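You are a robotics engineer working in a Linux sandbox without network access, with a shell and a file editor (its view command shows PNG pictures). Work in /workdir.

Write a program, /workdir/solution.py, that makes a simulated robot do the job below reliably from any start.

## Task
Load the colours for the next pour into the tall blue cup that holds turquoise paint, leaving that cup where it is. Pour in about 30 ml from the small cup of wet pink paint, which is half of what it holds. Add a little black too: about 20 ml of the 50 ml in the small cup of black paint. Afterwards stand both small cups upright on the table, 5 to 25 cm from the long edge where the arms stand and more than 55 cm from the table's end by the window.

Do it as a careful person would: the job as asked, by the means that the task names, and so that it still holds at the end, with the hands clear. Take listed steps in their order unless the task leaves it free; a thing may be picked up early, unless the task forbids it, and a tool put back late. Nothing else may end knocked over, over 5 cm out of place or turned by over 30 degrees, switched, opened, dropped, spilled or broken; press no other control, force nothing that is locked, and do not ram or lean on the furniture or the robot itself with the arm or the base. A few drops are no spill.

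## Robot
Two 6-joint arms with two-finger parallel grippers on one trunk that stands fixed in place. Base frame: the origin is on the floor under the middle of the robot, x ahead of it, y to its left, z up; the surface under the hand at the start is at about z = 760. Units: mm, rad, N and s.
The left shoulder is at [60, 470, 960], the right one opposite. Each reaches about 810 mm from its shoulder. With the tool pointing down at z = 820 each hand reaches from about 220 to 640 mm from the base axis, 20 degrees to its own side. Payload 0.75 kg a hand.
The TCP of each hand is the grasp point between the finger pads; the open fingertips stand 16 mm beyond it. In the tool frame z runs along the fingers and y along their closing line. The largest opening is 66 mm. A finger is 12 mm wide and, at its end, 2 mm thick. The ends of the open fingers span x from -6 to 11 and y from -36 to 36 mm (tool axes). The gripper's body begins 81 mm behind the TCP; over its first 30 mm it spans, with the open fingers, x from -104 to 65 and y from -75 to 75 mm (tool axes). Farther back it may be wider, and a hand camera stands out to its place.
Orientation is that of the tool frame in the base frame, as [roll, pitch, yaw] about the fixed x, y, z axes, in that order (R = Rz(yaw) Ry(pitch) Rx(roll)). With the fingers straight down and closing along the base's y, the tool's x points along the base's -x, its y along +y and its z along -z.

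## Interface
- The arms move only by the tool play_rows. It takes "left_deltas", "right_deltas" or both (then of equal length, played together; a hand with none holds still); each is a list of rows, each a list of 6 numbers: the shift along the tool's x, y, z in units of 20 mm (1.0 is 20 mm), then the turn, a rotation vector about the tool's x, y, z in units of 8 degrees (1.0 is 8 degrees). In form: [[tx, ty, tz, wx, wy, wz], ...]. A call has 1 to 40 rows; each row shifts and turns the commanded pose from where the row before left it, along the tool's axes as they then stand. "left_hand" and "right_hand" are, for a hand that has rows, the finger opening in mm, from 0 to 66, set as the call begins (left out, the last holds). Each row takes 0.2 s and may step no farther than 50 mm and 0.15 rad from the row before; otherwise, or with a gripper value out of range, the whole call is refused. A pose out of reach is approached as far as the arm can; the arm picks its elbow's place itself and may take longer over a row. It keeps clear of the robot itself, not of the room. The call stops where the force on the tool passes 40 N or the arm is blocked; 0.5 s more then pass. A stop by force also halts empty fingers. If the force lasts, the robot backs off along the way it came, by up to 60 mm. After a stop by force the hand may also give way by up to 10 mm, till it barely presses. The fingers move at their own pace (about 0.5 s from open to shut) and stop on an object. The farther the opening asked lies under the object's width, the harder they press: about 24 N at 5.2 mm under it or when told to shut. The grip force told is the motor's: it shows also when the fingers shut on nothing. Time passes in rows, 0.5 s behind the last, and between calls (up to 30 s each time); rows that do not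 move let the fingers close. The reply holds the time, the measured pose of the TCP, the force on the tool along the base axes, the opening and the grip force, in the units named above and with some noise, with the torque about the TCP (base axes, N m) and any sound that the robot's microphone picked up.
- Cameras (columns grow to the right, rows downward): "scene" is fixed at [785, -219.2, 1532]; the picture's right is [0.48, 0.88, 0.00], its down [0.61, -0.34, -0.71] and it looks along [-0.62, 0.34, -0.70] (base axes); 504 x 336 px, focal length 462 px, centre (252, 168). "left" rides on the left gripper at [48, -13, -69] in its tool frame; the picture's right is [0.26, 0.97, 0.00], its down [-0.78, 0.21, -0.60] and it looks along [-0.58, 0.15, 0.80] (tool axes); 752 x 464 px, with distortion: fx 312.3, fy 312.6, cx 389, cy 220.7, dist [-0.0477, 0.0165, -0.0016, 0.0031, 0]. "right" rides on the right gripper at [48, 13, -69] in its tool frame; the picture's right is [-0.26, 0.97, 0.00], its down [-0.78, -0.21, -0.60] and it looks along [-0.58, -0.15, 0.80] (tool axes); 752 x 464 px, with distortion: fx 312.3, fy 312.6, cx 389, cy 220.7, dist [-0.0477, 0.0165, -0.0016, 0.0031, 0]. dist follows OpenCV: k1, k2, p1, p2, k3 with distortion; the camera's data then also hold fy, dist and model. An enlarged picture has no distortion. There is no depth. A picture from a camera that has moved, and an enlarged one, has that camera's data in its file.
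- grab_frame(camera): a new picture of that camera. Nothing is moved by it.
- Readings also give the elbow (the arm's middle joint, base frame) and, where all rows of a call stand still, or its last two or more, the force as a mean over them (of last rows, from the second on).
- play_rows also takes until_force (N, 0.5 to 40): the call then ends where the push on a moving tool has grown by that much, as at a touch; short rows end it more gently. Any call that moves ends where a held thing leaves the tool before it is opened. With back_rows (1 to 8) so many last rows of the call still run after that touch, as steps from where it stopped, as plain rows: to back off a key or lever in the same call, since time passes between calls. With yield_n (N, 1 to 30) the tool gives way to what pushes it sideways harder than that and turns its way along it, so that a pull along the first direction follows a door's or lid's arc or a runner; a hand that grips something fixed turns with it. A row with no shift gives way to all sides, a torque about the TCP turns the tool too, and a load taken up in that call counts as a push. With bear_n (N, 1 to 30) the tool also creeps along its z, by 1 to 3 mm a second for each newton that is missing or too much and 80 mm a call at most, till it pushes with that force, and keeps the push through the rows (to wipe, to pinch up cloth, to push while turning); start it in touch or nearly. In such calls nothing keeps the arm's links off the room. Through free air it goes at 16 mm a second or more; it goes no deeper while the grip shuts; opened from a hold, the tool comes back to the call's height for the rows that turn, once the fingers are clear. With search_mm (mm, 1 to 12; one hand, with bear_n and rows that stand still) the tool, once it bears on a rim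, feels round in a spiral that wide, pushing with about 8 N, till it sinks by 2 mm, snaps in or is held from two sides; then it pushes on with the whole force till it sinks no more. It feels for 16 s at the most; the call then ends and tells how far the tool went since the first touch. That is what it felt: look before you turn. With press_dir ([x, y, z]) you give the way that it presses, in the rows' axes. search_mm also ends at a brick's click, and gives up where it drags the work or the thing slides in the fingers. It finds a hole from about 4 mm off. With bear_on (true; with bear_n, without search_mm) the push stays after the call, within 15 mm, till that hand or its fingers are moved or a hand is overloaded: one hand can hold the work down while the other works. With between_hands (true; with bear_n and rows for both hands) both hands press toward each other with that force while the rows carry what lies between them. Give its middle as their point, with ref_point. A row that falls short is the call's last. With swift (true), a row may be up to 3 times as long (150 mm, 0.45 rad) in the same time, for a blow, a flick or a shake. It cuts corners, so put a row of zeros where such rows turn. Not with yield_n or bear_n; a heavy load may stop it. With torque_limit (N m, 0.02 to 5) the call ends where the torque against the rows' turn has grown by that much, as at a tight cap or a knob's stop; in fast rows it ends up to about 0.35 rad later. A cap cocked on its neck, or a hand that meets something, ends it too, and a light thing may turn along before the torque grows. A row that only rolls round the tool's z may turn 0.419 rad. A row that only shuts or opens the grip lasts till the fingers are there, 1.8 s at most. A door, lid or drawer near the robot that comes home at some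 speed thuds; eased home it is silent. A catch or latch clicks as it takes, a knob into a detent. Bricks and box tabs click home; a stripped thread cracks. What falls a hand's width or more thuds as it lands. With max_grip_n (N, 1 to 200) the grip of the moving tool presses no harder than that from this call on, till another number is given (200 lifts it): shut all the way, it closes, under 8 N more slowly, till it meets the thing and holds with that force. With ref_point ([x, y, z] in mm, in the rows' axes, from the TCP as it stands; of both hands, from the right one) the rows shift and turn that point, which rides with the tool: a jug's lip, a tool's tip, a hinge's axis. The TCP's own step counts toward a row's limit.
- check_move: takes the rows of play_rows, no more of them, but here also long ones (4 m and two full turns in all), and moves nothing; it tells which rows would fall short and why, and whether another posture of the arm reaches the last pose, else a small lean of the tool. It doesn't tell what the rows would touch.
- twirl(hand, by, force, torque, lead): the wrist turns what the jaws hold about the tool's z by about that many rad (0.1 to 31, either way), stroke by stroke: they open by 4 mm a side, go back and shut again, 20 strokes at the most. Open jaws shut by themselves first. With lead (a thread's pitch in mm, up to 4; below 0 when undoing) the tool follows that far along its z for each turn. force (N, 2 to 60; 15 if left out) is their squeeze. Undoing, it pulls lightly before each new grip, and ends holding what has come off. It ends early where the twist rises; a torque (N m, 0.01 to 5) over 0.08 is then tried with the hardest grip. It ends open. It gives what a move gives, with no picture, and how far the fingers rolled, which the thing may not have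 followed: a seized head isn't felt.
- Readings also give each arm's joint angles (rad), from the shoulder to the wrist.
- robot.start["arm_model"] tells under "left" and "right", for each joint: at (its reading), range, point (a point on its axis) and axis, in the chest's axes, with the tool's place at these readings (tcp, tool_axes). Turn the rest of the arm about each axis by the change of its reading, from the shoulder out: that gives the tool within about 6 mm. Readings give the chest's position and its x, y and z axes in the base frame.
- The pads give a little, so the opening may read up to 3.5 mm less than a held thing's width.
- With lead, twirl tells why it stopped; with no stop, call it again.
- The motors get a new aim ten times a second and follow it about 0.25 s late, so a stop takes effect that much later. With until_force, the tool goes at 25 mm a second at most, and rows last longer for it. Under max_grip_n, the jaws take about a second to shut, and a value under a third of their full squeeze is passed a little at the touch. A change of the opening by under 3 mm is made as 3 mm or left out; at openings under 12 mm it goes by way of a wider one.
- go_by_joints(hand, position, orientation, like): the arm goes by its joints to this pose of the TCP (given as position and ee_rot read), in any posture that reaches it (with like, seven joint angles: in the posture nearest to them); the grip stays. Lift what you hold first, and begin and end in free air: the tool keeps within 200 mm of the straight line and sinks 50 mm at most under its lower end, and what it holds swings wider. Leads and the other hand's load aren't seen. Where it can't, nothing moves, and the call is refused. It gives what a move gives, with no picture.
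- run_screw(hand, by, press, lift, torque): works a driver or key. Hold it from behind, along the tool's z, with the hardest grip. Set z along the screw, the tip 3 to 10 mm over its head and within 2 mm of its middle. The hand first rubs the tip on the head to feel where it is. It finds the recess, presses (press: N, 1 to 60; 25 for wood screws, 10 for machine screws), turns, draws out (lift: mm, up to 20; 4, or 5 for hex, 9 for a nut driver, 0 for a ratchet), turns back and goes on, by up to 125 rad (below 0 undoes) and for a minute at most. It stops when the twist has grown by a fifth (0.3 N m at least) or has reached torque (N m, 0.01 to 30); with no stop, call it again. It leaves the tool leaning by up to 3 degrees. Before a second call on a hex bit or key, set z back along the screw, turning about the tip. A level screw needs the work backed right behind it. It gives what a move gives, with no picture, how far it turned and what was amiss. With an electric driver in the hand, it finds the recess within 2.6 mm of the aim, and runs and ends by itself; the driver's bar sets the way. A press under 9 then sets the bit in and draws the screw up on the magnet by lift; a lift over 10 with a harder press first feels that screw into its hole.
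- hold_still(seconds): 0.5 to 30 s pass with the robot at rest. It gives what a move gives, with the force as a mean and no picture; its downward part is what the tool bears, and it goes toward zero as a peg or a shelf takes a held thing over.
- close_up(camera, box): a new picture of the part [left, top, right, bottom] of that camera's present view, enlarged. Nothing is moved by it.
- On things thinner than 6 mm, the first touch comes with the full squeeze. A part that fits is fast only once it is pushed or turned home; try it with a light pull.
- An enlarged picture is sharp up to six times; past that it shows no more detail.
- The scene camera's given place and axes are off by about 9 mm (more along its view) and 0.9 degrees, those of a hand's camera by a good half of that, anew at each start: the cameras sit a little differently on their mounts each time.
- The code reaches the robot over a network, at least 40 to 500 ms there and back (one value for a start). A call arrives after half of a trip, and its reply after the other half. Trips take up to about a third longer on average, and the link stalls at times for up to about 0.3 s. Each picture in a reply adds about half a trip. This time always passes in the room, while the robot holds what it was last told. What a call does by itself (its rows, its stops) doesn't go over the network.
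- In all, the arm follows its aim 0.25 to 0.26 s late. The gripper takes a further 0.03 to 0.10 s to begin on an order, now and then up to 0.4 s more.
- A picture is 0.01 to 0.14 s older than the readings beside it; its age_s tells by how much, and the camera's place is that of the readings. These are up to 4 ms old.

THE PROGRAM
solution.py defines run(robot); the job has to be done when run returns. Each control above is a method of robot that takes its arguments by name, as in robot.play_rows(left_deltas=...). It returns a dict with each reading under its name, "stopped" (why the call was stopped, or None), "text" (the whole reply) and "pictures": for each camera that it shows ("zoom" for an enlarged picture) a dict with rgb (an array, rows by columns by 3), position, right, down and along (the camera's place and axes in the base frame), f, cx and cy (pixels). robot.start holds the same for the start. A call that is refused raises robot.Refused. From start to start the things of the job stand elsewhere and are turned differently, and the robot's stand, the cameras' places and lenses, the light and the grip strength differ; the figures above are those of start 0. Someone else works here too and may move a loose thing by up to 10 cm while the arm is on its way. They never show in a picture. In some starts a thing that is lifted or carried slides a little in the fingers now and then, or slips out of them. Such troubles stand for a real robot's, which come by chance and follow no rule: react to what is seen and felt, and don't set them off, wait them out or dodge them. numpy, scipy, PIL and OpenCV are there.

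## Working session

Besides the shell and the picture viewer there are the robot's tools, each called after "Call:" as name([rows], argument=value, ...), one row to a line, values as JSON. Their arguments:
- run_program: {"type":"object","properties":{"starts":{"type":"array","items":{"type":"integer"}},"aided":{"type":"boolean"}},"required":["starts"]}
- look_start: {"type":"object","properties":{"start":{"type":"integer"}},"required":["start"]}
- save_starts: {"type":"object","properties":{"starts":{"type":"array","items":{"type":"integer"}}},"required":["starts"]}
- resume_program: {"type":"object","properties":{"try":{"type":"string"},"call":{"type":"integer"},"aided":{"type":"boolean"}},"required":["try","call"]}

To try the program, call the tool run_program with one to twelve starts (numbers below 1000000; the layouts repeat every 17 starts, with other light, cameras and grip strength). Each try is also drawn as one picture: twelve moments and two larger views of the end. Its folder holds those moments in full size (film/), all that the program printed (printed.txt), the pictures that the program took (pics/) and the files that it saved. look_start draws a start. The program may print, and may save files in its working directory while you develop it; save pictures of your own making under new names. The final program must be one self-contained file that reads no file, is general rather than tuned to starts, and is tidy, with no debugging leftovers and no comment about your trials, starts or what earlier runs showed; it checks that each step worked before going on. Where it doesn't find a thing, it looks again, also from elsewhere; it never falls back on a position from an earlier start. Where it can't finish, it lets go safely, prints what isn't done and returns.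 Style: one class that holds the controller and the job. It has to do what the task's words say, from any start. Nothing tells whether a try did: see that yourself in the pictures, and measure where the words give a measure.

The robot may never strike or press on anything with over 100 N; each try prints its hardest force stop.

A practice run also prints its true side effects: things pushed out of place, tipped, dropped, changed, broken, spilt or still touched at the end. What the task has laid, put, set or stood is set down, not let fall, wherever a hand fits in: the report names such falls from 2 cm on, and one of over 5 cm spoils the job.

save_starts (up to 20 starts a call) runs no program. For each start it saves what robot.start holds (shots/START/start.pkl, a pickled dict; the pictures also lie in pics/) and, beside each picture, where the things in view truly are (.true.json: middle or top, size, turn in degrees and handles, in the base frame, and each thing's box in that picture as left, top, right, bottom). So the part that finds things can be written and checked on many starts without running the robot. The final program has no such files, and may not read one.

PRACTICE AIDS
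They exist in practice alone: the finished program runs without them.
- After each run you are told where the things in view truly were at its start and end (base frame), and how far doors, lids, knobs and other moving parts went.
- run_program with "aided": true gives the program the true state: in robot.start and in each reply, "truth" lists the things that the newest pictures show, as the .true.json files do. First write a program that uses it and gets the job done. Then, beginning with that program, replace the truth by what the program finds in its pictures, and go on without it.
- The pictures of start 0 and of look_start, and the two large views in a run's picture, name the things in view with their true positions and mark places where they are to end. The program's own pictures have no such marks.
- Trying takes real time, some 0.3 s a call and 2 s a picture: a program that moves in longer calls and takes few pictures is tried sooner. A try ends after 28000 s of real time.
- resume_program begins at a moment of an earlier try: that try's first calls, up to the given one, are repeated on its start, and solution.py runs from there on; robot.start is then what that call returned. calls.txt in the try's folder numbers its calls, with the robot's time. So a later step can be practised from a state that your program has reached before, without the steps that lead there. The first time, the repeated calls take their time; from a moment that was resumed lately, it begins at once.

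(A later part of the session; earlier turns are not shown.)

View /workdir/tmp/a.png

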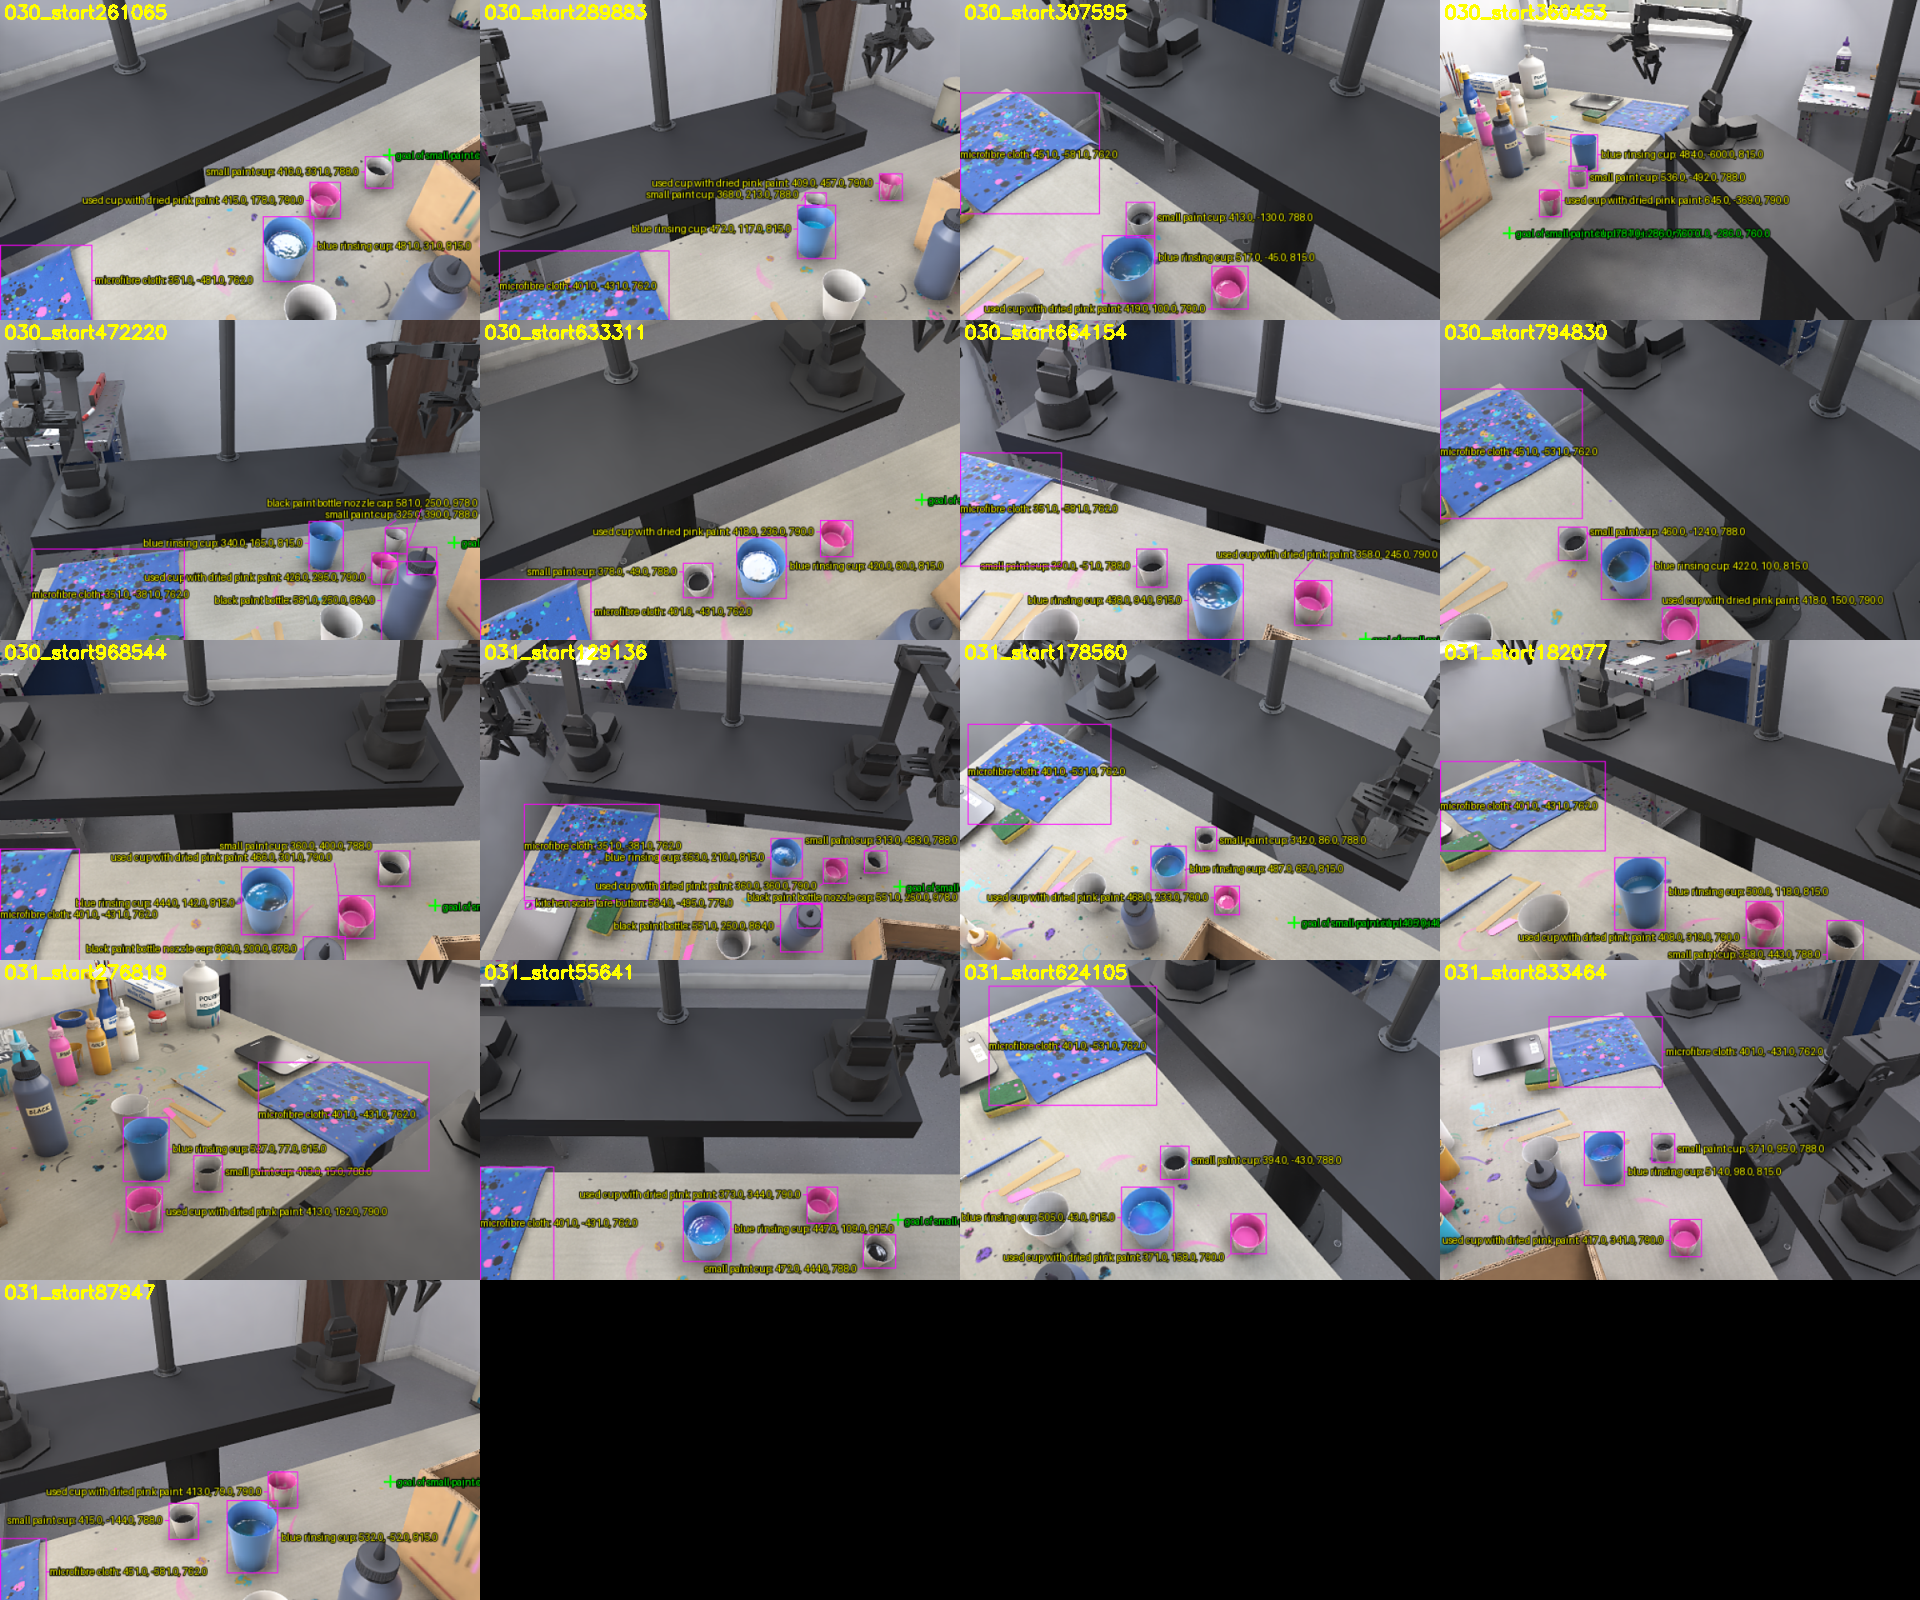

